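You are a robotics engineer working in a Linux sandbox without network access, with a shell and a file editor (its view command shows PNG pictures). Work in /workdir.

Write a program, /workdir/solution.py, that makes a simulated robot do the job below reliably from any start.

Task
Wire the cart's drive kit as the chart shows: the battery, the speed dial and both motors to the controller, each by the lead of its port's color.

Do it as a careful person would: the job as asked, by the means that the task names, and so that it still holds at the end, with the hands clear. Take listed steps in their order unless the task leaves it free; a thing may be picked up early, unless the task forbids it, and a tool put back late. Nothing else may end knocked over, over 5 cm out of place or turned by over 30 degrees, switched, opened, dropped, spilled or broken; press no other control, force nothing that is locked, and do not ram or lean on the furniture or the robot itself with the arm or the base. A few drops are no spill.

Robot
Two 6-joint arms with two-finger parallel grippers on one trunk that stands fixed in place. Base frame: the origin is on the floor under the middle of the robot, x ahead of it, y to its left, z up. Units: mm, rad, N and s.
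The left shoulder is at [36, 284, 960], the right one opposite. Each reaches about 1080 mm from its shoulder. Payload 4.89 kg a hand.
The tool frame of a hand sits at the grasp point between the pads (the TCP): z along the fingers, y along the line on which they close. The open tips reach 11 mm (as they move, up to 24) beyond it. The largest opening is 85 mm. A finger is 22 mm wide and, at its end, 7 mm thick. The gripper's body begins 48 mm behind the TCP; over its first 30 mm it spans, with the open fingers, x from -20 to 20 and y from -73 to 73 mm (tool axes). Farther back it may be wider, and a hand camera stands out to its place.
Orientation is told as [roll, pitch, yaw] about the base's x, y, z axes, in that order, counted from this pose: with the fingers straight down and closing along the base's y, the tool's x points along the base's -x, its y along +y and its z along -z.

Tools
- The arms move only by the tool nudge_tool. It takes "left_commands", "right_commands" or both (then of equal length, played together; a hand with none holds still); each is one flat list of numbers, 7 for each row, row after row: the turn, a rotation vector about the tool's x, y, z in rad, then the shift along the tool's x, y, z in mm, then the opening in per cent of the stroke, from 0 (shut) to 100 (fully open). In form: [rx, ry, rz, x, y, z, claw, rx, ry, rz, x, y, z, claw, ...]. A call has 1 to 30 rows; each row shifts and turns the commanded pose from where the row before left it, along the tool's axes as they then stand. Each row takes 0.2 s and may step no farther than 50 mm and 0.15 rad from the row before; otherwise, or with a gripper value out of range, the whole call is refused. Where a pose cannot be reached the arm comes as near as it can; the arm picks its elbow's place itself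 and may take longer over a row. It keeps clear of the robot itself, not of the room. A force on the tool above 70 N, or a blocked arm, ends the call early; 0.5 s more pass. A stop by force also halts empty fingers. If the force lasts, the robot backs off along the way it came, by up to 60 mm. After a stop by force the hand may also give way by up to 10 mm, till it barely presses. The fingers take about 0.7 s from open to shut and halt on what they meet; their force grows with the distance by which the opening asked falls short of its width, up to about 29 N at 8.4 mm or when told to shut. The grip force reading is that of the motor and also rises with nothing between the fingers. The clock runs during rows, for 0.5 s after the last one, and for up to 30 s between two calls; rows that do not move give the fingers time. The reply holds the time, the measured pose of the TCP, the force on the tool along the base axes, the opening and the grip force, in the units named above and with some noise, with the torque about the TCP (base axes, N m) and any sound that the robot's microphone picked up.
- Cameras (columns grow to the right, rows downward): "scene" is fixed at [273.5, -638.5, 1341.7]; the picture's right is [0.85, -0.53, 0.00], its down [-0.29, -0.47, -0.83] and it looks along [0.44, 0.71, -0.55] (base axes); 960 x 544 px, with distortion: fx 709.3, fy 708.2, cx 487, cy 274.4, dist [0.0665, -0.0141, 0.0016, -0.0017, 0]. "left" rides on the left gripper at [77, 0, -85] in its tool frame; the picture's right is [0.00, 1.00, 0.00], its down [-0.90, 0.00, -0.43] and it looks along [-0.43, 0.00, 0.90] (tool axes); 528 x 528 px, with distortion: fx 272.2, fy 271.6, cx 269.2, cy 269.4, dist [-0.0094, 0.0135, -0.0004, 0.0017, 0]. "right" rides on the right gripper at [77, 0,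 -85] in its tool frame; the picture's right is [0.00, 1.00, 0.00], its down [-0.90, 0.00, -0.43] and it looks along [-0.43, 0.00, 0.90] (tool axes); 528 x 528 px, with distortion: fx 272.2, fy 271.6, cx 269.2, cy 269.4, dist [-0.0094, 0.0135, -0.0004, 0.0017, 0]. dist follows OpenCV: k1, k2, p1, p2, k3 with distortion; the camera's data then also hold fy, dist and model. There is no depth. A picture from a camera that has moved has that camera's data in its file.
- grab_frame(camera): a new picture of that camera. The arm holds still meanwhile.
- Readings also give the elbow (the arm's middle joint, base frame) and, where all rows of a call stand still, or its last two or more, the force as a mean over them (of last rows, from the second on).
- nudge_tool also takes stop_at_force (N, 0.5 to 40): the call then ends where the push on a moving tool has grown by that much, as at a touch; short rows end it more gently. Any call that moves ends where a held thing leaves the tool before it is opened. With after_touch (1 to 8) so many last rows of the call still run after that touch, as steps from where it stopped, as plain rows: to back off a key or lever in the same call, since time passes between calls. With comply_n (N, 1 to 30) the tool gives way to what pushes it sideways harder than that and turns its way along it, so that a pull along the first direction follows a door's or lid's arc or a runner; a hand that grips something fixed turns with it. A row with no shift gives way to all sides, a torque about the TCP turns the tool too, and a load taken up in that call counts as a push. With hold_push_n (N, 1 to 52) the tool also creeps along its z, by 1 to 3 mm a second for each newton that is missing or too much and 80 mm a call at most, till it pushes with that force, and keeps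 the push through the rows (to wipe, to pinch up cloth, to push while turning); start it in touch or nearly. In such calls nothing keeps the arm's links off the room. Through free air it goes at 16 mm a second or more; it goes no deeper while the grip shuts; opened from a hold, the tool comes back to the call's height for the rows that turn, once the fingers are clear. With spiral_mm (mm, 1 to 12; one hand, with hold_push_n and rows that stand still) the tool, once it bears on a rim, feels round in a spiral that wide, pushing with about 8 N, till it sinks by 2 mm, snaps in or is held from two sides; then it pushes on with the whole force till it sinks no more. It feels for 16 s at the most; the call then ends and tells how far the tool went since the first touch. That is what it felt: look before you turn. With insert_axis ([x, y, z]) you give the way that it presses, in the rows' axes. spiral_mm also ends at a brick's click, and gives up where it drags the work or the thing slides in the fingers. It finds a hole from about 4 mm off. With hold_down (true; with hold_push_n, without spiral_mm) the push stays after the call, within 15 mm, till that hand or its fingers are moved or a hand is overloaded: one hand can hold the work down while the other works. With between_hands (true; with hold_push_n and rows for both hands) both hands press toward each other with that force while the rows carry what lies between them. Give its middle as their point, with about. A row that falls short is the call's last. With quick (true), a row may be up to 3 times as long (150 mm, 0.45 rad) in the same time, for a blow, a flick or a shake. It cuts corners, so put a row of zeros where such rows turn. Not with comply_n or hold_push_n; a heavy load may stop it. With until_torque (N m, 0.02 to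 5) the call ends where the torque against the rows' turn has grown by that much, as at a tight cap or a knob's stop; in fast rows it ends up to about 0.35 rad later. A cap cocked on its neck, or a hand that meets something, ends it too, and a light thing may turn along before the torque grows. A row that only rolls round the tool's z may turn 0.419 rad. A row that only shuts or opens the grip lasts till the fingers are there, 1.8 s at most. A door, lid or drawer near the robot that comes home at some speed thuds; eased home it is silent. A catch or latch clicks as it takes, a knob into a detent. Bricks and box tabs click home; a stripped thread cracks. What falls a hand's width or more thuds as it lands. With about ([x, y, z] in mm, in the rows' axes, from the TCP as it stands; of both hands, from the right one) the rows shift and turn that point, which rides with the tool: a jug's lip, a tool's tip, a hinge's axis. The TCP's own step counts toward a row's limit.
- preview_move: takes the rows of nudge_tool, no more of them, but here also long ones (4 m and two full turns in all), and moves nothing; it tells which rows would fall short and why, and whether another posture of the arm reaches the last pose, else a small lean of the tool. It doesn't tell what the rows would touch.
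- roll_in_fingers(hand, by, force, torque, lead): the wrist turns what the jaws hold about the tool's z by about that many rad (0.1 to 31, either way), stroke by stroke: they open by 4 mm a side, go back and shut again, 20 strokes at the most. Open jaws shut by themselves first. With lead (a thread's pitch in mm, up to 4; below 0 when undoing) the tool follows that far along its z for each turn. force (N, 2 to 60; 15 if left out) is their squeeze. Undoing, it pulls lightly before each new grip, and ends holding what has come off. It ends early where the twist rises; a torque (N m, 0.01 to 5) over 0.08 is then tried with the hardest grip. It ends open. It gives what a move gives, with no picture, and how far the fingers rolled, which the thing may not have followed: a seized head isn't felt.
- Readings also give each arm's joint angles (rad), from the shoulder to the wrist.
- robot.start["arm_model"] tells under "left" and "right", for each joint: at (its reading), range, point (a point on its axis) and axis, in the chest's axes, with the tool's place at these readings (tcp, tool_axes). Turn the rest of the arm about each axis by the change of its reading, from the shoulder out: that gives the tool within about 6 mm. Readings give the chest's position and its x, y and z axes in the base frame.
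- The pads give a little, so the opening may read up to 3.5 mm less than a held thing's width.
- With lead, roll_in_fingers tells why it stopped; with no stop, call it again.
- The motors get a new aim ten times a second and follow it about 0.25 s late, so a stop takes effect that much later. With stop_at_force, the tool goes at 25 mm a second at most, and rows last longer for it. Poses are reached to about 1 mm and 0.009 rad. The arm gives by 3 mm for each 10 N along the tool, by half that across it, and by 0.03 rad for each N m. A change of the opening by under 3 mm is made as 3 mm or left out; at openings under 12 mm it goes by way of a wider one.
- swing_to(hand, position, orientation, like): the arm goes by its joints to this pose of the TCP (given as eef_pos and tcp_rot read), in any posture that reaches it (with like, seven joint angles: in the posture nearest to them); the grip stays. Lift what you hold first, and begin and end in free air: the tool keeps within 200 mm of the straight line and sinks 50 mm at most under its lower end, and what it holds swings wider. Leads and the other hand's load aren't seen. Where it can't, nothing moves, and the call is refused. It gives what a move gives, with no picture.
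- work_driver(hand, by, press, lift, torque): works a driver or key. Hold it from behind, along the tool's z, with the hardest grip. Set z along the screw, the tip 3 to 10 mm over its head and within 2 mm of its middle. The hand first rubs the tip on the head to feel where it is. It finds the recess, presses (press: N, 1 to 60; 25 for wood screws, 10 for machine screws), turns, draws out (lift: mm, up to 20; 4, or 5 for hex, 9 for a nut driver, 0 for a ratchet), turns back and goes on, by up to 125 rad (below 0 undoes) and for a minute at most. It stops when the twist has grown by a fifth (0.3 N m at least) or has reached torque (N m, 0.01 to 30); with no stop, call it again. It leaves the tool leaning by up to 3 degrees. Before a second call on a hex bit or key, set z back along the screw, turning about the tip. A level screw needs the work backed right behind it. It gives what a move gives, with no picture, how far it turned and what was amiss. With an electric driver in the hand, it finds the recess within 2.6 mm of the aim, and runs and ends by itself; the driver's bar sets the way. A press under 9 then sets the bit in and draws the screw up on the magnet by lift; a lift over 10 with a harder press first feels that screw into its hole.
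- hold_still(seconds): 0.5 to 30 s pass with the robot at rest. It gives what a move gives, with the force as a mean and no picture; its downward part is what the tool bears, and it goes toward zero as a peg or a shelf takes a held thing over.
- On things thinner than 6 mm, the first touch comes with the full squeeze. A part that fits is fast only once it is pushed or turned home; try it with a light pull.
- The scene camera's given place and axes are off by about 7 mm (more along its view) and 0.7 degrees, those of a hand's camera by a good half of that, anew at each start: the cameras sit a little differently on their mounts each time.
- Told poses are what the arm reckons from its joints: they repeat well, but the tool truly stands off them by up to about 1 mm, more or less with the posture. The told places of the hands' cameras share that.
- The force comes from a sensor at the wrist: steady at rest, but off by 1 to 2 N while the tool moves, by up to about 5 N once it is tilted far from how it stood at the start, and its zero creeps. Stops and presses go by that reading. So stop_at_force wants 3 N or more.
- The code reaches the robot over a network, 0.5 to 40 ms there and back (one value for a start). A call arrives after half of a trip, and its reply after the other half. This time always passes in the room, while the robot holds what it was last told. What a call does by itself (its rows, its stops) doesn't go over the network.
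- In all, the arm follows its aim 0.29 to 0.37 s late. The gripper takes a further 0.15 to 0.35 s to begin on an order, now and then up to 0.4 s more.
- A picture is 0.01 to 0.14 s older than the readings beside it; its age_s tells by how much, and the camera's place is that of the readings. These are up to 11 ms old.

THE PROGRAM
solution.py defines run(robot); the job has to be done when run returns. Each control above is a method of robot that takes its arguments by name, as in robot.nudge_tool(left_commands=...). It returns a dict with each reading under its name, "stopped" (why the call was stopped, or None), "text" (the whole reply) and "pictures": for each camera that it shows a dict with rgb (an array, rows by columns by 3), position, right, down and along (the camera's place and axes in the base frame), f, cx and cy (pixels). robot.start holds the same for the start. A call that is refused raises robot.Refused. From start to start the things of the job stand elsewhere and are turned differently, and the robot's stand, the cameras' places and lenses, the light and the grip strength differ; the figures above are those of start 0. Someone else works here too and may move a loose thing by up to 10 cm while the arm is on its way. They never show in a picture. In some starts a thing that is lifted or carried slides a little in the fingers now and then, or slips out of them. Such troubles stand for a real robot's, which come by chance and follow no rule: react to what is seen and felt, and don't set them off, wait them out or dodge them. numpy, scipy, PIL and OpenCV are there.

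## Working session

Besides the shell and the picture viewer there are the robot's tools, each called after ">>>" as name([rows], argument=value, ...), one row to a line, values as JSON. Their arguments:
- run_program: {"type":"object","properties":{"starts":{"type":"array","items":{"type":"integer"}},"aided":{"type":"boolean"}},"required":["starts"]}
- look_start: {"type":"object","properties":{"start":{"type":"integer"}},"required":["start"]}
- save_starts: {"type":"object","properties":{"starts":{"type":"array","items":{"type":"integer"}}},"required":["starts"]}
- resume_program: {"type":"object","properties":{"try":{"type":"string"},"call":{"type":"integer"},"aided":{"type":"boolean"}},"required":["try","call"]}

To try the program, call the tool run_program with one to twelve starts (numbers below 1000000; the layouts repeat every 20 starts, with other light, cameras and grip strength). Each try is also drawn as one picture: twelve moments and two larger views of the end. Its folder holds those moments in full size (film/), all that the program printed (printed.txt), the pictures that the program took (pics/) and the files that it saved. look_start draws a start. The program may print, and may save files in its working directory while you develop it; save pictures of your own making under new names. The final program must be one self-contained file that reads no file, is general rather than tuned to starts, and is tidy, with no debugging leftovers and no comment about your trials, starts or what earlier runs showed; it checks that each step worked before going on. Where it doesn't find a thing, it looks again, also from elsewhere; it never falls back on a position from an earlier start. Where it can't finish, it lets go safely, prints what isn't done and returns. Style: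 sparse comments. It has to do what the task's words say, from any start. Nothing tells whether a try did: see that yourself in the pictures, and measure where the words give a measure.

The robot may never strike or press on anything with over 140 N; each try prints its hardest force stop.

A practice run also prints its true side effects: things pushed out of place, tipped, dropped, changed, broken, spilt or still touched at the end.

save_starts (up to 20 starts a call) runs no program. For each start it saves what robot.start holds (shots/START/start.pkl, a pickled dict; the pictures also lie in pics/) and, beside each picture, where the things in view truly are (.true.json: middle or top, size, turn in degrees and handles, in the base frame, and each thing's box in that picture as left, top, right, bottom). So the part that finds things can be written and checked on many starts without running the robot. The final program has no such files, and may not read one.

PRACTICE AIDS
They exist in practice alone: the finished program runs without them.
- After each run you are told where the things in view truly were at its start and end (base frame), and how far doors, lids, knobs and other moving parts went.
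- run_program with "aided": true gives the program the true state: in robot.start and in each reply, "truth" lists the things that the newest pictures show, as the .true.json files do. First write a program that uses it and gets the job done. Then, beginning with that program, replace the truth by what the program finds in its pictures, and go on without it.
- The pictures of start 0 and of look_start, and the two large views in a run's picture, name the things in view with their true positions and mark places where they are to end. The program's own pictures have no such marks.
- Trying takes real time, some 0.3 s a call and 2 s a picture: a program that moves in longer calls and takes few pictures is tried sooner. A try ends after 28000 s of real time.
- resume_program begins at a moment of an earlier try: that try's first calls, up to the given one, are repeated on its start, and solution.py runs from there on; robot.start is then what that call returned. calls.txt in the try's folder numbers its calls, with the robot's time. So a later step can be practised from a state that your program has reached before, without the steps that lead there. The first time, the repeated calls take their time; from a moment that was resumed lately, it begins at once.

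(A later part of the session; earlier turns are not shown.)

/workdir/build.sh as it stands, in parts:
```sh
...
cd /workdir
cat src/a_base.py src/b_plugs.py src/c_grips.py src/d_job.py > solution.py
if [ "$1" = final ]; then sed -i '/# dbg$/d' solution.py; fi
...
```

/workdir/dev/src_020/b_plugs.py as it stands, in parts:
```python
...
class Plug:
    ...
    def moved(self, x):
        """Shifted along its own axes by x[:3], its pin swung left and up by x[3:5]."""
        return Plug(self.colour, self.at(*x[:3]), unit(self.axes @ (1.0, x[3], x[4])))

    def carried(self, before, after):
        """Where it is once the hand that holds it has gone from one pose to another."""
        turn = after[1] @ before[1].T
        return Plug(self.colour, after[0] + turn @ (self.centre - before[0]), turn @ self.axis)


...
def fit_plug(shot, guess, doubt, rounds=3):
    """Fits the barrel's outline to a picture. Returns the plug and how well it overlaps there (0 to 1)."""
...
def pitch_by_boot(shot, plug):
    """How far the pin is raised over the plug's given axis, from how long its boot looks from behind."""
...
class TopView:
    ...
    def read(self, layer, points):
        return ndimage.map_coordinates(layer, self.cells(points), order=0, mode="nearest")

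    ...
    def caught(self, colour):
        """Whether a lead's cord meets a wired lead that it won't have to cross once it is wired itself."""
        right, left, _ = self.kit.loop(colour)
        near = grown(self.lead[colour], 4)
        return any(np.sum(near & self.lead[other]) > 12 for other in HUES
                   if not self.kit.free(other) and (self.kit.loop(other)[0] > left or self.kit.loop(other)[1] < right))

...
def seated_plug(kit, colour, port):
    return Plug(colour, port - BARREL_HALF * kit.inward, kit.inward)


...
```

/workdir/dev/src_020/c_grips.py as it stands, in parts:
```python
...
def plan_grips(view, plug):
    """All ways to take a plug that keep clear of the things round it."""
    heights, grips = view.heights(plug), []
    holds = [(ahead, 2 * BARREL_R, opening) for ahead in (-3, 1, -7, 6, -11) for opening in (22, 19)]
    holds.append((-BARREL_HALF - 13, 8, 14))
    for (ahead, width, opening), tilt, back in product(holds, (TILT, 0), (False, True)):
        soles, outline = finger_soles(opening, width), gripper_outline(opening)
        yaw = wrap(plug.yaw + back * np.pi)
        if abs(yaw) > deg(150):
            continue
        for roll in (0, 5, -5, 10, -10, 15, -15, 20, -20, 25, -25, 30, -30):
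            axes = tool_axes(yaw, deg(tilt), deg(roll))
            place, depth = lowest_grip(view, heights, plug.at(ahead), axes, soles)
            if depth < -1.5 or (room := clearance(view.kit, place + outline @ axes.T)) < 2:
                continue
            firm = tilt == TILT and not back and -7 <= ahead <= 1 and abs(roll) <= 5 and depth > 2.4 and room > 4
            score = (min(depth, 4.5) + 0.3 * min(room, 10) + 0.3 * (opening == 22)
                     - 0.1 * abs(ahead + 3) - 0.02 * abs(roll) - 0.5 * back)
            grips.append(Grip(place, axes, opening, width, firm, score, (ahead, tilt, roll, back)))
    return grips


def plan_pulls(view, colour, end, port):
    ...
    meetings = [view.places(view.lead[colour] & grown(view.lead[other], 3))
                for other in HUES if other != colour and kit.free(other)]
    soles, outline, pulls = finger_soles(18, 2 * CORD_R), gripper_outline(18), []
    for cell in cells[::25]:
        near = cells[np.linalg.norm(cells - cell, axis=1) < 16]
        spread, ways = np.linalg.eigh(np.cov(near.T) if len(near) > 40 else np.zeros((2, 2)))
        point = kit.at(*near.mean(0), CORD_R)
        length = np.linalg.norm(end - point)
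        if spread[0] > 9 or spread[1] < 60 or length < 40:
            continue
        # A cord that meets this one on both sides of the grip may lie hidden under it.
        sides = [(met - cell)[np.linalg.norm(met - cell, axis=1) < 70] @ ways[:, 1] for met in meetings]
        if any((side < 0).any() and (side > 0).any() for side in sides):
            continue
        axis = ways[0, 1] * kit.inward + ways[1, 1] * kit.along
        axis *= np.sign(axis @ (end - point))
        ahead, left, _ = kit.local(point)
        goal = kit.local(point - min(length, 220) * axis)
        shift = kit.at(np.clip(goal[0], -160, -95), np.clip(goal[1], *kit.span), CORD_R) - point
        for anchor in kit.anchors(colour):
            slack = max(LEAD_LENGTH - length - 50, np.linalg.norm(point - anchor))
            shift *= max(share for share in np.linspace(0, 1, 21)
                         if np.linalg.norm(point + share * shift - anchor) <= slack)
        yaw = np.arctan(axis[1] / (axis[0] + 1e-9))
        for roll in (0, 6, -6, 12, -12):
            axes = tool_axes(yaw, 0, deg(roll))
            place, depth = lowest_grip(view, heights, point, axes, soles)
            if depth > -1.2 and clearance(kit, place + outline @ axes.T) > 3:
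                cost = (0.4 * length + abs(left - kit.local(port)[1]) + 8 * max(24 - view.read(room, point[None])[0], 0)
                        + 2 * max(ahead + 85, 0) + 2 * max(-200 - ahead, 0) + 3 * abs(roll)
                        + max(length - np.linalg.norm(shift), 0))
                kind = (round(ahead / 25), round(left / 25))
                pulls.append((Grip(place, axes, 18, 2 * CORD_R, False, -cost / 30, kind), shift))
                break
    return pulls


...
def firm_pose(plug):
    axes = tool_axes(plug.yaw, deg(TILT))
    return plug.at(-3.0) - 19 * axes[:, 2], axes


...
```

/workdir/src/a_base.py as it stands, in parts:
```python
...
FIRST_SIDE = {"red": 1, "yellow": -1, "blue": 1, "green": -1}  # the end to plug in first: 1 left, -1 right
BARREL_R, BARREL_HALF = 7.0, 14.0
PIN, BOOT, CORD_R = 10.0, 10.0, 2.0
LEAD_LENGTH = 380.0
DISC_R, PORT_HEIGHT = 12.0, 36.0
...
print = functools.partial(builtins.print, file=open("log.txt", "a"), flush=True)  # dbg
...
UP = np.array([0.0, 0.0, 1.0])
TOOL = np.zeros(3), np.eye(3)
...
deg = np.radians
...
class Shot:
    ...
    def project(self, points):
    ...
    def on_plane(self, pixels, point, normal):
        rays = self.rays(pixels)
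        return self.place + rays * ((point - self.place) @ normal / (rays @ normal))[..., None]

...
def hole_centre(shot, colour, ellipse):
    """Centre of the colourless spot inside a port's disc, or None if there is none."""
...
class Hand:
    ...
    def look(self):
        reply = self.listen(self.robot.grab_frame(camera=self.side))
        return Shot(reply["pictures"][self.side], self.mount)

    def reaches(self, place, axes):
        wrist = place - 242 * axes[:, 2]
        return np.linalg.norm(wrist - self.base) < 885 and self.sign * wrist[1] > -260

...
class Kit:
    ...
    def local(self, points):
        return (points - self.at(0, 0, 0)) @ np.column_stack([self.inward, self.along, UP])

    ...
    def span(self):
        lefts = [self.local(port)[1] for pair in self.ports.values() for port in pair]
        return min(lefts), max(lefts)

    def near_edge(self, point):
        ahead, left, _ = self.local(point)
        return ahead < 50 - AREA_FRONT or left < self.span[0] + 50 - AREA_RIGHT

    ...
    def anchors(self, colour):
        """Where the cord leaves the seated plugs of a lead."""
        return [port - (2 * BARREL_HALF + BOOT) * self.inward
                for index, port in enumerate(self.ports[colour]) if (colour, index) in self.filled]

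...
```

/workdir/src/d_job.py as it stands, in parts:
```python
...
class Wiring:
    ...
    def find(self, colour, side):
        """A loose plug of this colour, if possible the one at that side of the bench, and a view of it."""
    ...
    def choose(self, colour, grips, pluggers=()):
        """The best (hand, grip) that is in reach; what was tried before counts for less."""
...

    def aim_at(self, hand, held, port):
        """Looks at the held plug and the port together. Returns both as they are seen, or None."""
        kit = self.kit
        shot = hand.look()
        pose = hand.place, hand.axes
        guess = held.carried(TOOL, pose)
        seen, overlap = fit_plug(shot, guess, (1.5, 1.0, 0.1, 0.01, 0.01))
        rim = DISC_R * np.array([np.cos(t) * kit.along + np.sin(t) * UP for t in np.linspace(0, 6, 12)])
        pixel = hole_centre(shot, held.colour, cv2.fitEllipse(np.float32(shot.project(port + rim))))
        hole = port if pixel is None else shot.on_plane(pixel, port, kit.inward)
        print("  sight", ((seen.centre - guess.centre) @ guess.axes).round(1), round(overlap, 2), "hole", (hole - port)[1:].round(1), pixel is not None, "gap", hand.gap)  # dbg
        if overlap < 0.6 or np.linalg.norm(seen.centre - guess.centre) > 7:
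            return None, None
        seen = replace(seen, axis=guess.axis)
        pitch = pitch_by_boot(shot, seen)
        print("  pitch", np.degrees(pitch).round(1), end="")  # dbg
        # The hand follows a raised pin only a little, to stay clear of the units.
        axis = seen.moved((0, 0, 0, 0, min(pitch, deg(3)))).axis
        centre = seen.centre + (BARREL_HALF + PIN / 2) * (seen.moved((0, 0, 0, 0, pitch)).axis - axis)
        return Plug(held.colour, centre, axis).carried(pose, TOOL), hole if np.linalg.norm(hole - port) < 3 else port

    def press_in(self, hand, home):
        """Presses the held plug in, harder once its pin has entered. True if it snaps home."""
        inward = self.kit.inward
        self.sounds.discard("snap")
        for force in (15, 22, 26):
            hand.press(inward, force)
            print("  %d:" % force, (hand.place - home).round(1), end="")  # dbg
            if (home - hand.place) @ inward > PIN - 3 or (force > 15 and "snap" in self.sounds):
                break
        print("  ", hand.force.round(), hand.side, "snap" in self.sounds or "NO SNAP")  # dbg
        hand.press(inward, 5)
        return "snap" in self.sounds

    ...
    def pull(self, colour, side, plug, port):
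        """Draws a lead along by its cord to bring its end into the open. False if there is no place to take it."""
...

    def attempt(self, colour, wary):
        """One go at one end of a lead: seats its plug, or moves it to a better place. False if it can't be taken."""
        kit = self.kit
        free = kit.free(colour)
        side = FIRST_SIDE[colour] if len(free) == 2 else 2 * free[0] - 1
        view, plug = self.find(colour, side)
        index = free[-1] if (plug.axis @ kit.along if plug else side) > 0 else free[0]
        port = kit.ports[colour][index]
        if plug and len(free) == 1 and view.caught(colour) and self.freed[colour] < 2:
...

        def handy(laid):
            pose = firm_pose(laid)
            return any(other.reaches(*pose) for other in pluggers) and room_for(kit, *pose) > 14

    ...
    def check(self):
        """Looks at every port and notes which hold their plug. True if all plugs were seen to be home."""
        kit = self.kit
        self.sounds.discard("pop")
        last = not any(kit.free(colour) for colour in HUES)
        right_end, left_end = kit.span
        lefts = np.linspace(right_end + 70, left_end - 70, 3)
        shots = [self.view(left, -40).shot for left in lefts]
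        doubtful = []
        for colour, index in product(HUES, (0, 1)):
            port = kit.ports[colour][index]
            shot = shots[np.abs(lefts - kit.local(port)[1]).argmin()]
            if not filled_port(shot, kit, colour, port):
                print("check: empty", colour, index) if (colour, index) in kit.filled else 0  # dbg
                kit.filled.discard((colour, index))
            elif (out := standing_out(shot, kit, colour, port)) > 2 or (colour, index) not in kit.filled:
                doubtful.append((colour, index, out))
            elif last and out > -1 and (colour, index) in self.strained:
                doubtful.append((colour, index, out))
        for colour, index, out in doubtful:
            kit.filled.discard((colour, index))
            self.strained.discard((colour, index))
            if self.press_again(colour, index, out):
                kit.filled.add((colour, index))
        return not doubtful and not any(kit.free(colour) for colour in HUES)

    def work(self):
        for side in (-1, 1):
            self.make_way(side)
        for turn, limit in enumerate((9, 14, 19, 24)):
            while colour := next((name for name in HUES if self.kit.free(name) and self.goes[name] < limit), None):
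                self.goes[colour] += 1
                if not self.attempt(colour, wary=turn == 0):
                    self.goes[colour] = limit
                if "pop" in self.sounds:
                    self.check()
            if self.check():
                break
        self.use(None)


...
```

View /workdir/v/a.jpg

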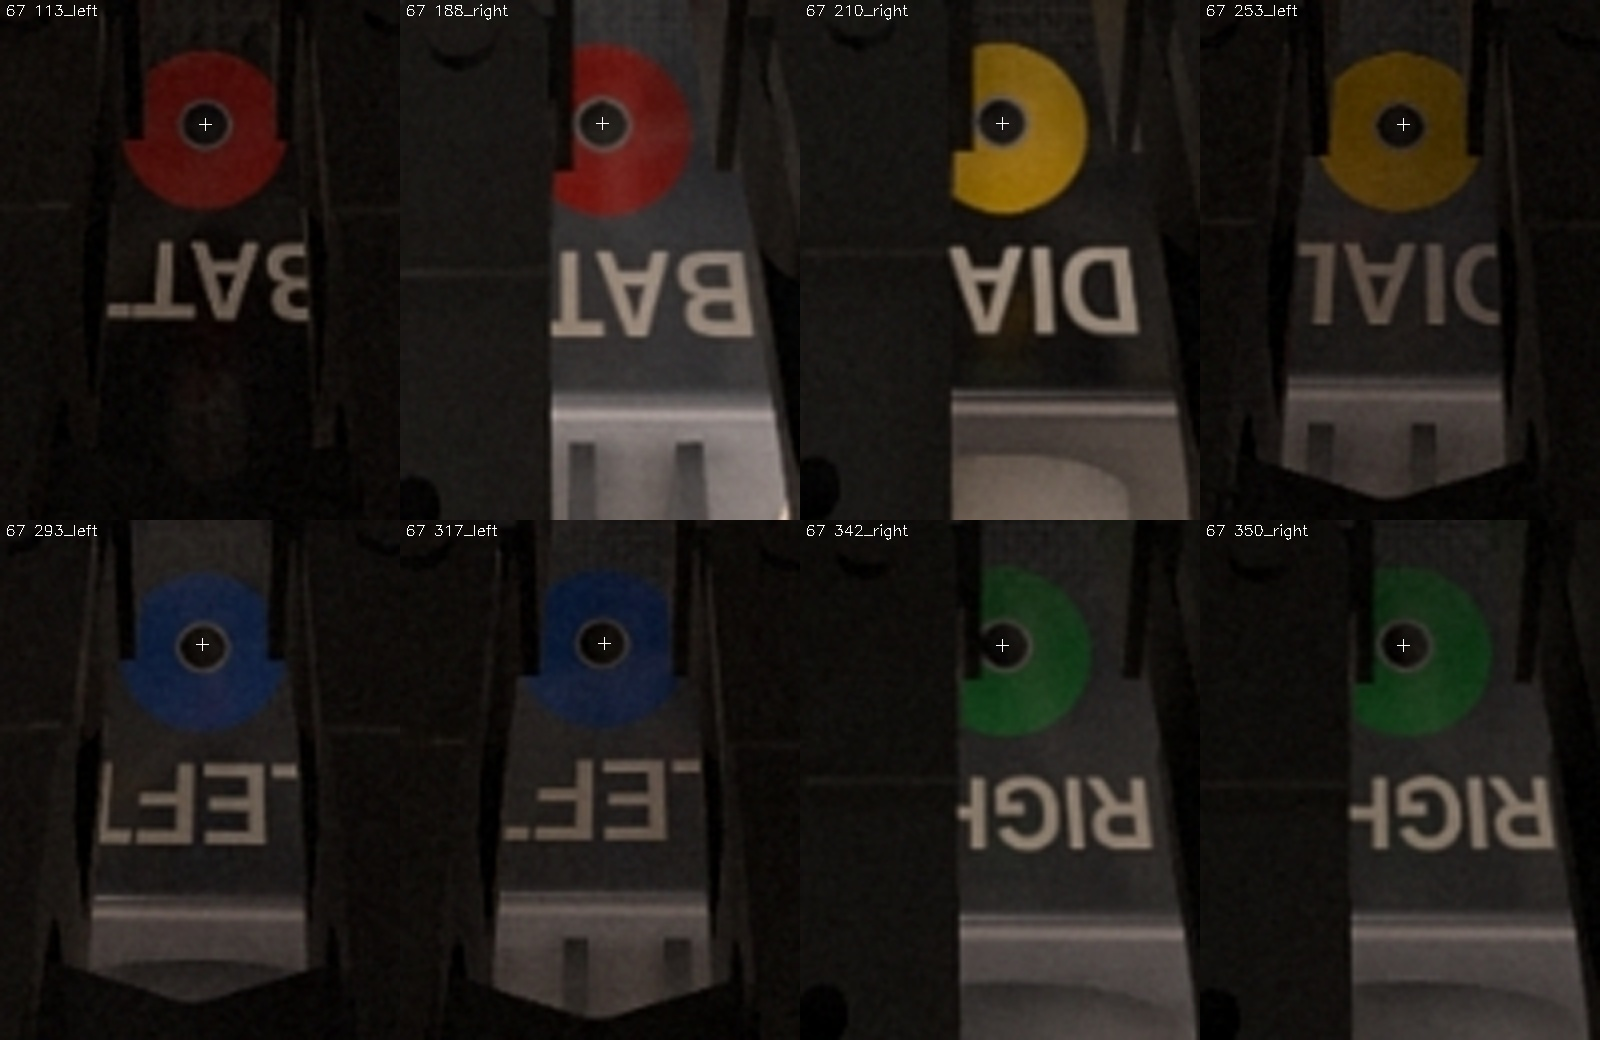

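```bash
cd /workdir && python - <<'E'
def sub(path, old, new):
    s=open(path).read(); assert s.count(old)==1,(path,old,s.count(old)); open(path,'w').write(s.replace(old,new))
b='src/b_plugs.py'; c='src/c_grips.py'; d='src/d_job.py'
sub(c,"for ahead in (-3, 1, -7, 6, -11) for","for ahead in (-3, 1, -7, 6, -11, 13) for")
sub(c,'''        if spread[0] > 9 or spread[1] < 60 or length < 40:
            continue
''','''        to_anchor = min((np.linalg.norm(point - anchor) for anchor in kit.anchors(colour)), default=np.inf)
        if spread[0] > 9 or spread[1] < 60 or length < 40 or to_anchor < 80:
            continue
''')
sub(c,'''        for anchor in kit.anchors(colour):
            slack = max(LEAD_LENGTH - length - 50, np.linalg.norm(point - anchor))
            shift *= max(share for share in np.linspace(0, 1, 21)
                         if np.linalg.norm(point + share * shift - anchor) <= slack)
''','''        for anchor in kit.anchors(colour):
            slack = max(LEAD_LENGTH - length - 50, to_anchor)
            shift *= max(share for share in np.linspace(0, 1, 21)
                         if np.linalg.norm(point + share * shift - anchor) <= slack)
        if not kit.anchors(colour) and shift @ kit.along < 0:
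            # The lead's other end must not be pushed off the bench.
            shift *= np.clip((kit.span[0] + LEAD_LENGTH - kit.local(end)[1]) / (shift @ kit.along), 0, 1)
        if np.linalg.norm(shift) < 25:
            continue
''')
s=open(d).read()
a=s.index("    def aim_at("); e=s.index("    def press_in(")
s=s[:a]+'''    def aim_at(self, hand, held, port):
        """Looks at the held plug and the port together. Returns both as they are seen, or None."""
        kit = self.kit
        shot = hand.look()
        pose = hand.place, hand.axes
        guess = held.carried(TOOL, pose)
        seen, overlap = fit_plug(shot, guess, (1.5, 1.0, 0.1, 0.01, 0.01))
        rim = DISC_R * np.array([np.cos(t) * kit.along + np.sin(t) * UP for t in np.linspace(0, 6, 12)])
        pixel = hole_centre(shot, held.colour, cv2.fitEllipse(np.float32(shot.project(port + rim))))
        hole = port if pixel is None else shot.on_plane(pixel, port, kit.inward)
        print("  sight", ((seen.centre - guess.centre) @ guess.axes).round(1), round(overlap, 2), "hole", (hole - port)[1:].round(1), pixel is not None, "gap", hand.gap)  # dbg
        if overlap < 0.55 or np.linalg.norm(seen.centre - guess.centre) > 7:
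            return None, None
        seen = guess.moved(((seen.centre - guess.centre) @ guess.axis, 0, 0, 0, 0))
        pitch = pitch_by_boot(shot, seen)
        print("  pitch", np.degrees(pitch).round(1), end="")  # dbg
        # The hand follows a raised pin only a little, to stay clear of the units.
        axis = seen.moved((0, 0, 0, 0, min(pitch, deg(3)))).axis
        centre = seen.centre + (BARREL_HALF + PIN / 2) * (seen.moved((0, 0, 0, 0, pitch)).axis - axis)
        # A finger before the disc shifts the hole's picture, so only a small correction is trusted.
        return Plug(held.colour, centre, axis).carried(pose, TOOL), port + np.clip(hole - port, -0.6, 0.6)

'''+s[e:]
a=s.index("    def attempt("); e=s.index("        def handy(")
s=s[:a]+'''    def attempt(self, colour, side, wary):
        """One go at one end of a lead: seats its plug, or moves it to a better place. False if it can't be taken."""
        kit = self.kit
        free = kit.free(colour)
        view, plug = self.find(colour, side)
        index = free[-1] if (plug.axis @ kit.along if plug else side) > 0 else free[0]
        port = kit.ports[colour][index]
        if plug is None:
            return self.pull(colour, side, plug, port)
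        grips = plan_grips(view, plug)
        best = max((grip.score for grip in grips), default=-np.inf)
        risky = best < 3 and kit.near_edge(plug.centre)
        tangled = len(free) == 1 and (best < 0.5 or view.caught(colour))
        if (risky or tangled) and self.freed[colour] < 3:
            self.freed[colour] += 1
            print("  caught", risky, round(best, 1))  # dbg
            if self.pull(colour, side, plug, port):
                return True
        if risky and wary:
            return False
        pluggers = [hand for hand in self.hands if hand.reaches(*firm_pose(seated_plug(kit, colour, port)))]
        hand, grip = self.choose(colour, grips, pluggers)
        if grip is None:
            return self.pull(colour, side, plug, port)

'''+s[e:]
open(d,'w').write(s)
sub(d,'''                if not self.attempt(colour, wary=turn == 0):
''','''                sides = sorted((2 * index - 1 for index in self.kit.free(colour)), reverse=FIRST_SIDE[colour] > 0)
                if not any(self.attempt(colour, side, wary=turn == 0) for side in sides):
''')
sub(d,"port)) > 2 or","port)) > 1.2 or")
E
./build.sh; rm -f log.txt
```

```text
(no output)
```

>>> run_program(starts=[67,73,60,62,63,64,65,69,71,72])

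```text
start 67: the program ran to its end; ended at 620 s after 337 calls; force stops 0; side effects: none; picture: runs/021_start67/film.png
truly, at the start (base frame, mm): red lead middle [696.0, 58.0, 743.0]; red plug middle [699.0, 270.0, 746.0], turned 180.0 degrees; red plug middle [697.0, -153.0, 746.0], turned 0.0 degrees; yellow lead middle [651.0, 39.0, 743.0]; yellow plug middle [665.0, 250.0, 747.0], turned 175.0 degrees; yellow plug middle [638.0, -172.0, 747.0], turned -4.0 degrees; blue lead middle [745.0, -53.0, 743.0]; blue plug middle [744.0, 159.0, 747.0], turned 0.0 degrees; blue plug middle [746.0, -265.0, 747.0], turned 0.0 degrees; green lead middle [583.0, -4.0, 743.0]; green plug middle [577.0, 208.0, 746.0], turned 1.0 degrees; green plug middle [584.0, -216.0, 746.0], turned -179.0 degrees; new bag bracket middle [710.0, 385.0, 765.0], turned -6.0 degrees; star knob middle [625.0, 460.0, 749.0], turned -90.0 degrees
truly, at the end (base frame, mm): red lead middle [683.0, 136.0, 758.0]; red plug middle [776.0, 155.0, 776.0], turned 90.0 degrees; red plug middle [776.0, 53.0, 776.0], turned 90.0 degrees; yellow lead middle [684.0, -106.0, 761.0]; yellow plug middle [776.0, 9.0, 776.0], turned -90.0 degrees; yellow plug middle [776.0, -160.0, 776.0], turned -89.0 degrees; blue lead middle [702.0, 111.0, 755.0]; blue plug middle [776.0, 265.0, 776.0], turned 91.0 degrees; blue plug middle [776.0, -35.0, 776.0], turned 88.0 degrees; green lead middle [671.0, -179.0, 759.0]; green plug middle [776.0, -79.0, 776.0], turned -93.0 degrees; green plug middle [776.0, -265.0, 776.0], turned -90.0 degrees; star knob middle [625.0, 460.0, 749.0], turned -90.0 degrees; new bag bracket middle [710.0, 385.0, 765.0], turned -6.0 degrees; cracked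 bag bracket middle [840.0, 575.0, 765.0], turned -90.0 degrees; bag rest leaflet middle [1009.0, 585.0, 873.0], turned -90.0 degrees
wired 8 grips 14

start 73: the program ran to its end; ended at 619 s after 341 calls; force stops 0; side effects: none; picture: runs/021_start73/film.png
truly, at the start (base frame, mm): red lead middle [724.0, -61.0, 743.0]; red plug middle [754.0, 149.0, 746.0], turned 173.0 degrees; red plug middle [700.0, -271.0, 746.0], turned -7.0 degrees; yellow lead middle [662.0, -83.0, 743.0]; yellow plug middle [672.0, 129.0, 747.0], turned 176.0 degrees; yellow plug middle [652.0, -294.0, 747.0], turned -3.0 degrees; blue lead middle [712.0, 40.0, 744.0]; blue plug middle [704.0, 250.0, 746.0], turned -179.0 degrees; blue plug middle [772.0, -156.0, 746.0], turned 31.0 degrees; green lead middle [600.0, 15.0, 743.0]; green plug middle [601.0, 227.0, 746.0], turned -1.0 degrees; green plug middle [595.0, -197.0, 746.0], turned 179.0 degrees; new bag bracket middle [710.0, 385.0, 765.0], turned -6.0 degrees; star knob middle [625.0, 460.0, 749.0], turned -90.0 degrees; star knob middle [625.0, 520.0, 749.0], turned -90.0 degrees
truly, at the end (base frame, mm): red lead middle [677.0, 71.0, 757.0]; red plug middle [776.0, 155.0, 776.0], turned 91.0 degrees; red plug middle [776.0, 53.0, 776.0], turned 89.0 degrees; yellow lead middle [670.0, -84.0, 757.0]; yellow plug middle [776.0, 9.0, 776.0], turned -106.0 degrees; yellow plug middle [776.0, -160.0, 776.0], turned 89.0 degrees; blue lead middle [697.0, 115.0, 762.0]; blue plug middle [776.0, 264.0, 776.0], turned 93.0 degrees; blue plug middle [776.0, -35.0, 776.0], turned 89.0 degrees; green lead middle [671.0, -180.0, 759.0]; green plug middle [776.0, -79.0, 776.0], turned -90.0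 degrees; green plug middle [776.0, -265.0, 776.0], turned -89.0 degrees; star knob middle [625.0, 460.0, 749.0], turned -90.0 degrees; new bag bracket middle [710.0, 385.0, 765.0], turned -6.0 degrees; cracked bag bracket middle [840.0, 575.0, 765.0], turned -90.0 degrees; bag rest leaflet middle [1009.0, 585.0, 873.0], turned -90.0 degrees
wired 8 grips 15

start 60: the program ran to its end; ended at 966 s after 516 calls; force stops 0; side effects: none; picture: runs/021_start60/film.png
truly, at the start (base frame, mm): red lead middle [687.0, -74.0, 745.0]; red plug middle [744.0, 127.0, 747.0], turned 155.0 degrees; red plug middle [680.0, -284.0, 746.0], turned 1.0 degrees; yellow lead middle [717.0, 83.0, 743.0]; yellow plug middle [727.0, 294.0, 747.0], turned -3.0 degrees; yellow plug middle [707.0, -129.0, 747.0], turned -3.0 degrees; blue lead middle [685.0, -10.0, 743.0]; blue plug middle [670.0, 201.0, 747.0], turned 2.0 degrees; blue plug middle [697.0, -221.0, 747.0], turned -2.0 degrees; green lead middle [596.0, -3.0, 743.0]; green plug middle [590.0, 208.0, 746.0], turned 1.0 degrees; green plug middle [598.0, -215.0, 746.0], turned -179.0 degrees; new bag bracket middle [710.0, 385.0, 765.0], turned -6.0 degrees
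truly, at the end (base frame, mm): red lead middle [666.0, 122.0, 758.0]; red plug middle [776.0, 155.0, 776.0], turned 91.0 degrees; red plug middle [776.0, 53.0, 776.0], turned 91.0 degrees; yellow lead middle [704.0, -109.0, 767.0]; yellow plug middle [776.0, -160.0, 777.0], turned 95.0 degrees; yellow plug middle [776.0, 9.0, 776.0], turned 90.0 degrees; blue lead middle [699.0, 114.0, 757.0]; blue plug middle [776.0, 265.0, 776.0], turned 91.0 degrees; blue plug middle [776.0, -35.0, 776.0], turned 88.0 degrees; green lead middle [677.0, -195.0, 759.0]; green plug middle [776.0, -79.0, 776.0], turned -91.0 degrees; green plug middle [776.0, -265.0, 776.0], turned -89.0 degrees; star knob middle [625.0, 460.0, 749.0], turned -90.0 degrees; new bag bracket middle [710.0, 385.0, 765.0], turned -6.0 degrees; star knob middle [625.0, 520.0, 749.0], turned -90.0 degrees; clamp plate middle [625.0, 625.0, 744.0], turned -90.0 degrees
wired 8 grips 21

start 62: the program ran to its end; ended at 561 s after 311 calls; force stops 0; side effects: none; picture: runs/021_start62/film.png
truly, at the start (base frame, mm): red lead middle [726.0, -10.0, 743.0]; red plug middle [731.0, 201.0, 746.0], turned 180.0 degrees; red plug middle [727.0, -222.0, 746.0], turned -1.0 degrees; yellow lead middle [766.0, -183.0, 743.0]; yellow plug middle [769.0, 29.0, 746.0], turned 179.0 degrees; yellow plug middle [772.0, -395.0, 746.0], turned 0.0 degrees; blue lead middle [788.0, -101.0, 743.0]; blue plug middle [783.0, 111.0, 747.0], turned 0.0 degrees; blue plug middle [787.0, -313.0, 747.0], turned 1.0 degrees; green lead middle [655.0, -119.0, 743.0]; green plug middle [671.0, 92.0, 746.0], turned -5.0 degrees; green plug middle [635.0, -330.0, 746.0], turned 175.0 degrees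; new bag bracket middle [760.0, 285.0, 765.0], turned -6.0 degrees; star knob middle [675.0, 360.0, 749.0], turned -90.0 degrees; star knob middle [675.0, 420.0, 749.0], turned -90.0 degrees
truly, at the end (base frame, mm): red lead middle [716.0, -7.0, 757.0]; red plug middle [826.0, 55.0, 776.0], turned 89.0 degrees; red plug middle [826.0, -47.0, 776.0], turned 91.0 degrees; yellow lead middle [719.0, -184.0, 757.0]; yellow plug middle [826.0, -91.0, 776.0], turned -89.0 degrees; yellow plug middle [826.0, -260.0, 776.0], turned 89.0 degrees; blue lead middle [747.0, 13.0, 756.0]; blue plug middle [826.0, 165.0, 776.0], turned -88.0 degrees; blue plug middle [826.0, -135.0, 776.0], turned -89.0 degrees; green lead middle [721.0, -277.0, 759.0]; green plug middle [826.0, -179.0, 776.0], turned -92.0 degrees; green plug middle [826.0, -365.0, 776.0], turned -89.0 degrees; star knob middle [675.0, 360.0, 749.0], turned -90.0 degrees; new bag bracket middle [760.0, 285.0, 765.0], turned -6.0 degrees; cracked bag bracket middle [890.0, 475.0, 765.0], turned -90.0 degrees
wired 8 grips 13

start 63: the program ran to its end; ended at 610 s after 342 calls; force stops 0; side effects: none; picture: runs/021_start63/film.png
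truly, at the start (base frame, mm): red lead middle [686.0, 10.0, 743.0]; red plug middle [686.0, 221.0, 746.0], turned -179.0 degrees; red plug middle [691.0, -202.0, 746.0], turned 1.0 degrees; yellow lead middle [619.0, 52.0, 743.0]; yellow plug middle [598.0, 263.0, 747.0], turned -175.0 degrees; yellow plug middle [641.0, -159.0, 747.0], turned 6.0 degrees; blue lead middle [736.0, 10.0, 743.0]; blue plug middle [749.0, 222.0, 747.0], turned -3.0 degrees; blue plug middle [725.0, -201.0, 747.0], turned -3.0 degrees; green lead middle [615.0, 35.0, 744.0]; green plug middle [635.0, 244.0, 746.0], turned -3.0 degrees; green plug middle [581.0, -173.0, 746.0], turned 173.0 degrees; new bag bracket middle [710.0, 385.0, 765.0], turned -6.0 degrees; star knob middle [625.0, 460.0, 749.0], turned -90.0 degrees
truly, at the end (base frame, mm): red lead middle [666.0, 94.0, 757.0]; red plug middle [776.0, 155.0, 776.0], turned 89.0 degrees; red plug middle [776.0, 53.0, 776.0], turned 90.0 degrees; yellow lead middle [701.0, -114.0, 760.0]; yellow plug middle [776.0, 9.0, 776.0], turned -89.0 degrees; yellow plug middle [776.0, -160.0, 776.0], turned 92.0 degrees; blue lead middle [700.0, 114.0, 755.0]; blue plug middle [776.0, 265.0, 776.0], turned 91.0 degrees; blue plug middle [776.0, -35.0, 776.0], turned 90.0 degrees; green lead middle [676.0, -192.0, 755.0]; green plug middle [776.0, -79.0, 776.0], turned -87.0 degrees; green plug middle [775.0, -265.0, 776.0], turned -88.0 degrees; star knob middle [625.0, 460.0, 749.0], turned -90.0 degrees; new bag bracket middle [710.0, 385.0, 765.0], turned -6.0 degrees; cracked bag bracket middle [840.0, 575.0, 765.0], turned -90.0 degrees; bag rest leaflet middle [1009.0, 585.0, 873.0], turned -90.0 degrees
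wired 8 grips 14

start 64: the program ran to its end; ended at 597 s after 324 calls; force stops 0; side effects: none; picture: runs/021_start64/film.png
truly, at the start (base frame, mm): red lead middle [728.0, -81.0, 743.0]; red plug middle [732.0, 131.0, 746.0], turned 180.0 degrees; red plug middle [730.0, -292.0, 746.0], turned 0.0 degrees; yellow lead middle [705.0, -10.0, 743.0]; yellow plug middle [715.0, 201.0, 747.0], turned 177.0 degrees; yellow plug middle [696.0, -222.0, 747.0], turned -3.0 degrees; blue lead middle [785.0, 20.0, 743.0]; blue plug middle [802.0, 231.0, 747.0], turned -5.0 degrees; blue plug middle [768.0, -191.0, 747.0], turned -5.0 degrees; green lead middle [655.0, -83.0, 743.0]; green plug middle [646.0, 128.0, 746.0], turned 2.0 degrees; green plug middle [660.0, -295.0, 746.0], turned -178.0 degrees; new bag bracket middle [760.0, 335.0, 765.0], turned -6.0 degrees; star knob middle [675.0, 410.0, 749.0], turned -90.0 degrees
truly, at the end (base frame, mm): red lead middle [717.0, 39.0, 757.0]; red plug middle [826.0, 105.0, 776.0], turned 89.0 degrees; red plug middle [826.0, 3.0, 776.0], turned 91.0 degrees; yellow lead middle [719.0, -127.0, 758.0]; yellow plug middle [826.0, -41.0, 776.0], turned 89.0 degrees; yellow plug middle [826.0, -210.0, 776.0], turned 90.0 degrees; blue lead middle [750.0, 64.0, 755.0]; blue plug middle [826.0, 215.0, 776.0], turned 90.0 degrees; blue plug middle [826.0, -85.0, 776.0], turned 89.0 degrees; green lead middle [721.0, -229.0, 759.0]; green plug middle [825.0, -129.0, 777.0], turned -94.0 degrees; green plug middle [826.0, -315.0, 776.0], turned -89.0 degrees; star knob middle [675.0, 410.0, 749.0], turned -90.0 degrees; new bag bracket middle [760.0, 335.0, 765.0], turned -6.0 degrees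; cracked bag bracket middle [890.0, 525.0, 765.0], turned -90.0 degrees
wired 8 grips 13

start 65: the program ran to its end; ended at 576 s after 322 calls; force stops 0; side effects: none; picture: runs/021_start65/film.png
truly, at the start (base frame, mm): red lead middle [679.0, -65.0, 744.0]; red plug middle [661.0, 147.0, 746.0], turned -176.0 degrees; red plug middle [701.0, -275.0, 746.0], turned 2.0 degrees; yellow lead middle [667.0, -174.0, 743.0]; yellow plug middle [663.0, 37.0, 746.0], turned -177.0 degrees; yellow plug middle [670.0, -385.0, 746.0], turned 0.0 degrees; blue lead middle [732.0, -130.0, 743.0]; blue plug middle [753.0, 81.0, 747.0], turned -6.0 degrees; blue plug middle [711.0, -341.0, 747.0], turned -6.0 degrees; green lead middle [607.0, -163.0, 743.0]; green plug middle [613.0, 48.0, 746.0], turned -2.0 degrees; green plug middle [597.0, -375.0, 746.0], turned 178.0 degrees; new bag bracket middle [710.0, 285.0, 765.0], turned -6.0 degrees; star knob middle [625.0, 360.0, 749.0], turned -90.0 degrees; star knob middle [625.0, 420.0, 749.0], turned -90.0 degrees
truly, at the end (base frame, mm): red lead middle [668.0, -15.0, 757.0]; red plug middle [776.0, 55.0, 776.0], turned 89.0 degrees; red plug middle [776.0, -47.0, 776.0], turned 91.0 degrees; yellow lead middle [671.0, -191.0, 758.0]; yellow plug middle [776.0, -91.0, 776.0], turned -90.0 degrees; yellow plug middle [776.0, -260.0, 776.0], turned 90.0 degrees; blue lead middle [700.0, 15.0, 755.0]; blue plug middle [776.0, 165.0, 776.0], turned 90.0 degrees; blue plug middle [776.0, -135.0, 776.0], turned 90.0 degrees; green lead middle [671.0, -280.0, 758.0]; green plug middle [776.0, -179.0, 776.0], turned -91.0 degrees; green plug middle [776.0, -365.0, 776.0], turned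 -90.0 degrees; star knob middle [625.0, 420.0, 749.0], turned -90.0 degrees; star knob middle [625.0, 360.0, 749.0], turned -90.0 degrees; clamp plate middle [625.0, 525.0, 744.0], turned -90.0 degrees; new bag bracket middle [710.0, 285.0, 765.0], turned -6.0 degrees
wired 8 grips 13

start 69: the program ran to its end; ended at 697 s after 389 calls; force stops 0; side effects: none; picture: runs/021_start69/film.png
truly, at the start (base frame, mm): red lead middle [762.0, 30.0, 744.0]; red plug middle [804.0, 238.0, 746.0], turned 169.0 degrees; red plug middle [724.0, -178.0, 746.0], turned -11.0 degrees; yellow lead middle [693.0, -35.0, 743.0]; yellow plug middle [706.0, 177.0, 747.0], turned 176.0 degrees; yellow plug middle [681.0, -246.0, 747.0], turned -3.0 degrees; blue lead middle [765.0, -62.0, 743.0]; blue plug middle [773.0, 149.0, 747.0], turned 7.0 degrees; blue plug middle [758.0, -274.0, 747.0], turned -2.0 degrees; green lead middle [658.0, -91.0, 743.0]; green plug middle [671.0, 120.0, 746.0], turned -4.0 degrees; green plug middle [642.0, -303.0, 746.0], turned 176.0 degrees; new bag bracket middle [760.0, 335.0, 765.0], turned -6.0 degrees; star knob middle [675.0, 410.0, 749.0], turned -90.0 degrees; star knob middle [675.0, 470.0, 749.0], turned -90.0 degrees
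truly, at the end (base frame, mm): red lead middle [716.0, 42.0, 757.0]; red plug middle [826.0, 105.0, 776.0], turned 89.0 degrees; red plug middle [826.0, 3.0, 776.0], turned 93.0 degrees; yellow lead middle [723.0, -144.0, 757.0]; yellow plug middle [826.0, -41.0, 776.0], turned -90.0 degrees; yellow plug middle [825.0, -211.0, 776.0], turned 94.0 degrees; blue lead middle [748.0, 63.0, 756.0]; blue plug middle [826.0, 215.0, 776.0], turned -88.0 degrees; blue plug middle [826.0, -85.0, 776.0], turned -89.0 degrees; green lead middle [724.0, -235.0, 757.0]; green plug middle [826.0, -129.0, 776.0], turned -87.0 degrees; green plug middle [826.0, -315.0, 776.0], turned -91.0 degrees; star knob middle [675.0, 410.0, 749.0], turned -90.0 degrees; new bag bracket middle [760.0, 335.0, 765.0], turned -6.0 degrees; cracked bag bracket middle [890.0, 525.0, 765.0], turned -90.0 degrees
wired 8 grips 16

start 71: the program ran to its end; ended at 575 s after 307 calls; force stops 0; side effects: none; picture: runs/021_start71/film.png
truly, at the start (base frame, mm): red lead middle [684.0, -43.0, 743.0]; red plug middle [683.0, 169.0, 746.0], turned -179.0 degrees; red plug middle [690.0, -255.0, 746.0], turned 1.0 degrees; yellow lead middle [650.0, -119.0, 743.0]; yellow plug middle [661.0, 92.0, 747.0], turned 176.0 degrees; yellow plug middle [640.0, -331.0, 747.0], turned -3.0 degrees; blue lead middle [746.0, 28.0, 743.0]; blue plug middle [764.0, 239.0, 747.0], turned -5.0 degrees; blue plug middle [729.0, -183.0, 747.0], turned -5.0 degrees; green lead middle [607.0, -45.0, 743.0]; green plug middle [627.0, 165.0, 746.0], turned -6.0 degrees; green plug middle [584.0, -256.0, 746.0], turned 174.0 degrees; new bag bracket middle [710.0, 335.0, 765.0], turned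 -6.0 degrees; star knob middle [625.0, 410.0, 749.0], turned -90.0 degrees
truly, at the end (base frame, mm): red lead middle [666.0, 41.0, 757.0]; red plug middle [776.0, 105.0, 776.0], turned 89.0 degrees; red plug middle [776.0, 3.0, 776.0], turned 90.0 degrees; yellow lead middle [672.0, -140.0, 756.0]; yellow plug middle [776.0, -41.0, 776.0], turned 88.0 degrees; yellow plug middle [776.0, -210.0, 776.0], turned 91.0 degrees; blue lead middle [700.0, 64.0, 755.0]; blue plug middle [776.0, 215.0, 776.0], turned 90.0 degrees; blue plug middle [776.0, -85.0, 776.0], turned 91.0 degrees; green lead middle [671.0, -231.0, 758.0]; green plug middle [776.0, -130.0, 776.0], turned -93.0 degrees; green plug middle [776.0, -315.0, 776.0], turned -90.0 degrees; star knob middle [625.0, 470.0, 749.0], turned -90.0 degrees; star knob middle [625.0, 410.0, 749.0], turned -90.0 degrees; new bag bracket middle [710.0, 335.0, 765.0], turned -6.0 degrees; clamp plate middle [625.0, 575.0, 744.0], turned -90.0 degrees
wired 8 grips 12

start 72: the program ran to its end; ended at 653 s after 349 calls; force stops 0; side effects: none; picture: runs/021_start72/film.png
truly, at the start (base frame, mm): red lead middle [687.0, 34.0, 743.0]; red plug middle [677.0, 246.0, 746.0], turned -177.0 degrees; red plug middle [699.0, -178.0, 746.0], turned 3.0 degrees; yellow lead middle [663.0, -50.0, 743.0]; yellow plug middle [673.0, 162.0, 747.0], turned 178.0 degrees; yellow plug middle [658.0, -261.0, 746.0], turned -2.0 degrees; blue lead middle [757.0, -15.0, 743.0]; blue plug middle [757.0, 196.0, 747.0], turned 0.0 degrees; blue plug middle [757.0, -227.0, 747.0], turned 0.0 degrees; green lead middle [627.0, -130.0, 743.0]; green plug middle [601.0, 80.0, 746.0], turned 7.0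 degrees; green plug middle [649.0, -341.0, 746.0], turned -173.0 degrees; new bag bracket middle [710.0, 335.0, 765.0], turned -6.0 degrees; star knob middle [625.0, 410.0, 749.0], turned -90.0 degrees
truly, at the end (base frame, mm): red lead middle [668.0, 34.0, 756.0]; red plug middle [776.0, 105.0, 776.0], turned 90.0 degrees; red plug middle [776.0, 3.0, 776.0], turned 93.0 degrees; yellow lead middle [676.0, -151.0, 758.0]; yellow plug middle [776.0, -42.0, 776.0], turned -89.0 degrees; yellow plug middle [776.0, -211.0, 776.0], turned 91.0 degrees; blue lead middle [700.0, 64.0, 755.0]; blue plug middle [776.0, 215.0, 776.0], turned 90.0 degrees; blue plug middle [776.0, -85.0, 776.0], turned 90.0 degrees; green lead middle [671.0, -232.0, 758.0]; green plug middle [776.0, -129.0, 776.0], turned -90.0 degrees; green plug middle [776.0, -315.0, 776.0], turned -90.0 degrees; star knob middle [625.0, 410.0, 749.0], turned -90.0 degrees; new bag bracket middle [710.0, 335.0, 765.0], turned -6.0 degrees; cracked bag bracket middle [840.0, 525.0, 765.0], turned -90.0 degrees; bag rest leaflet middle [1009.0, 535.0, 873.0], turned -90.0 degrees
wired 8 grips 15
```

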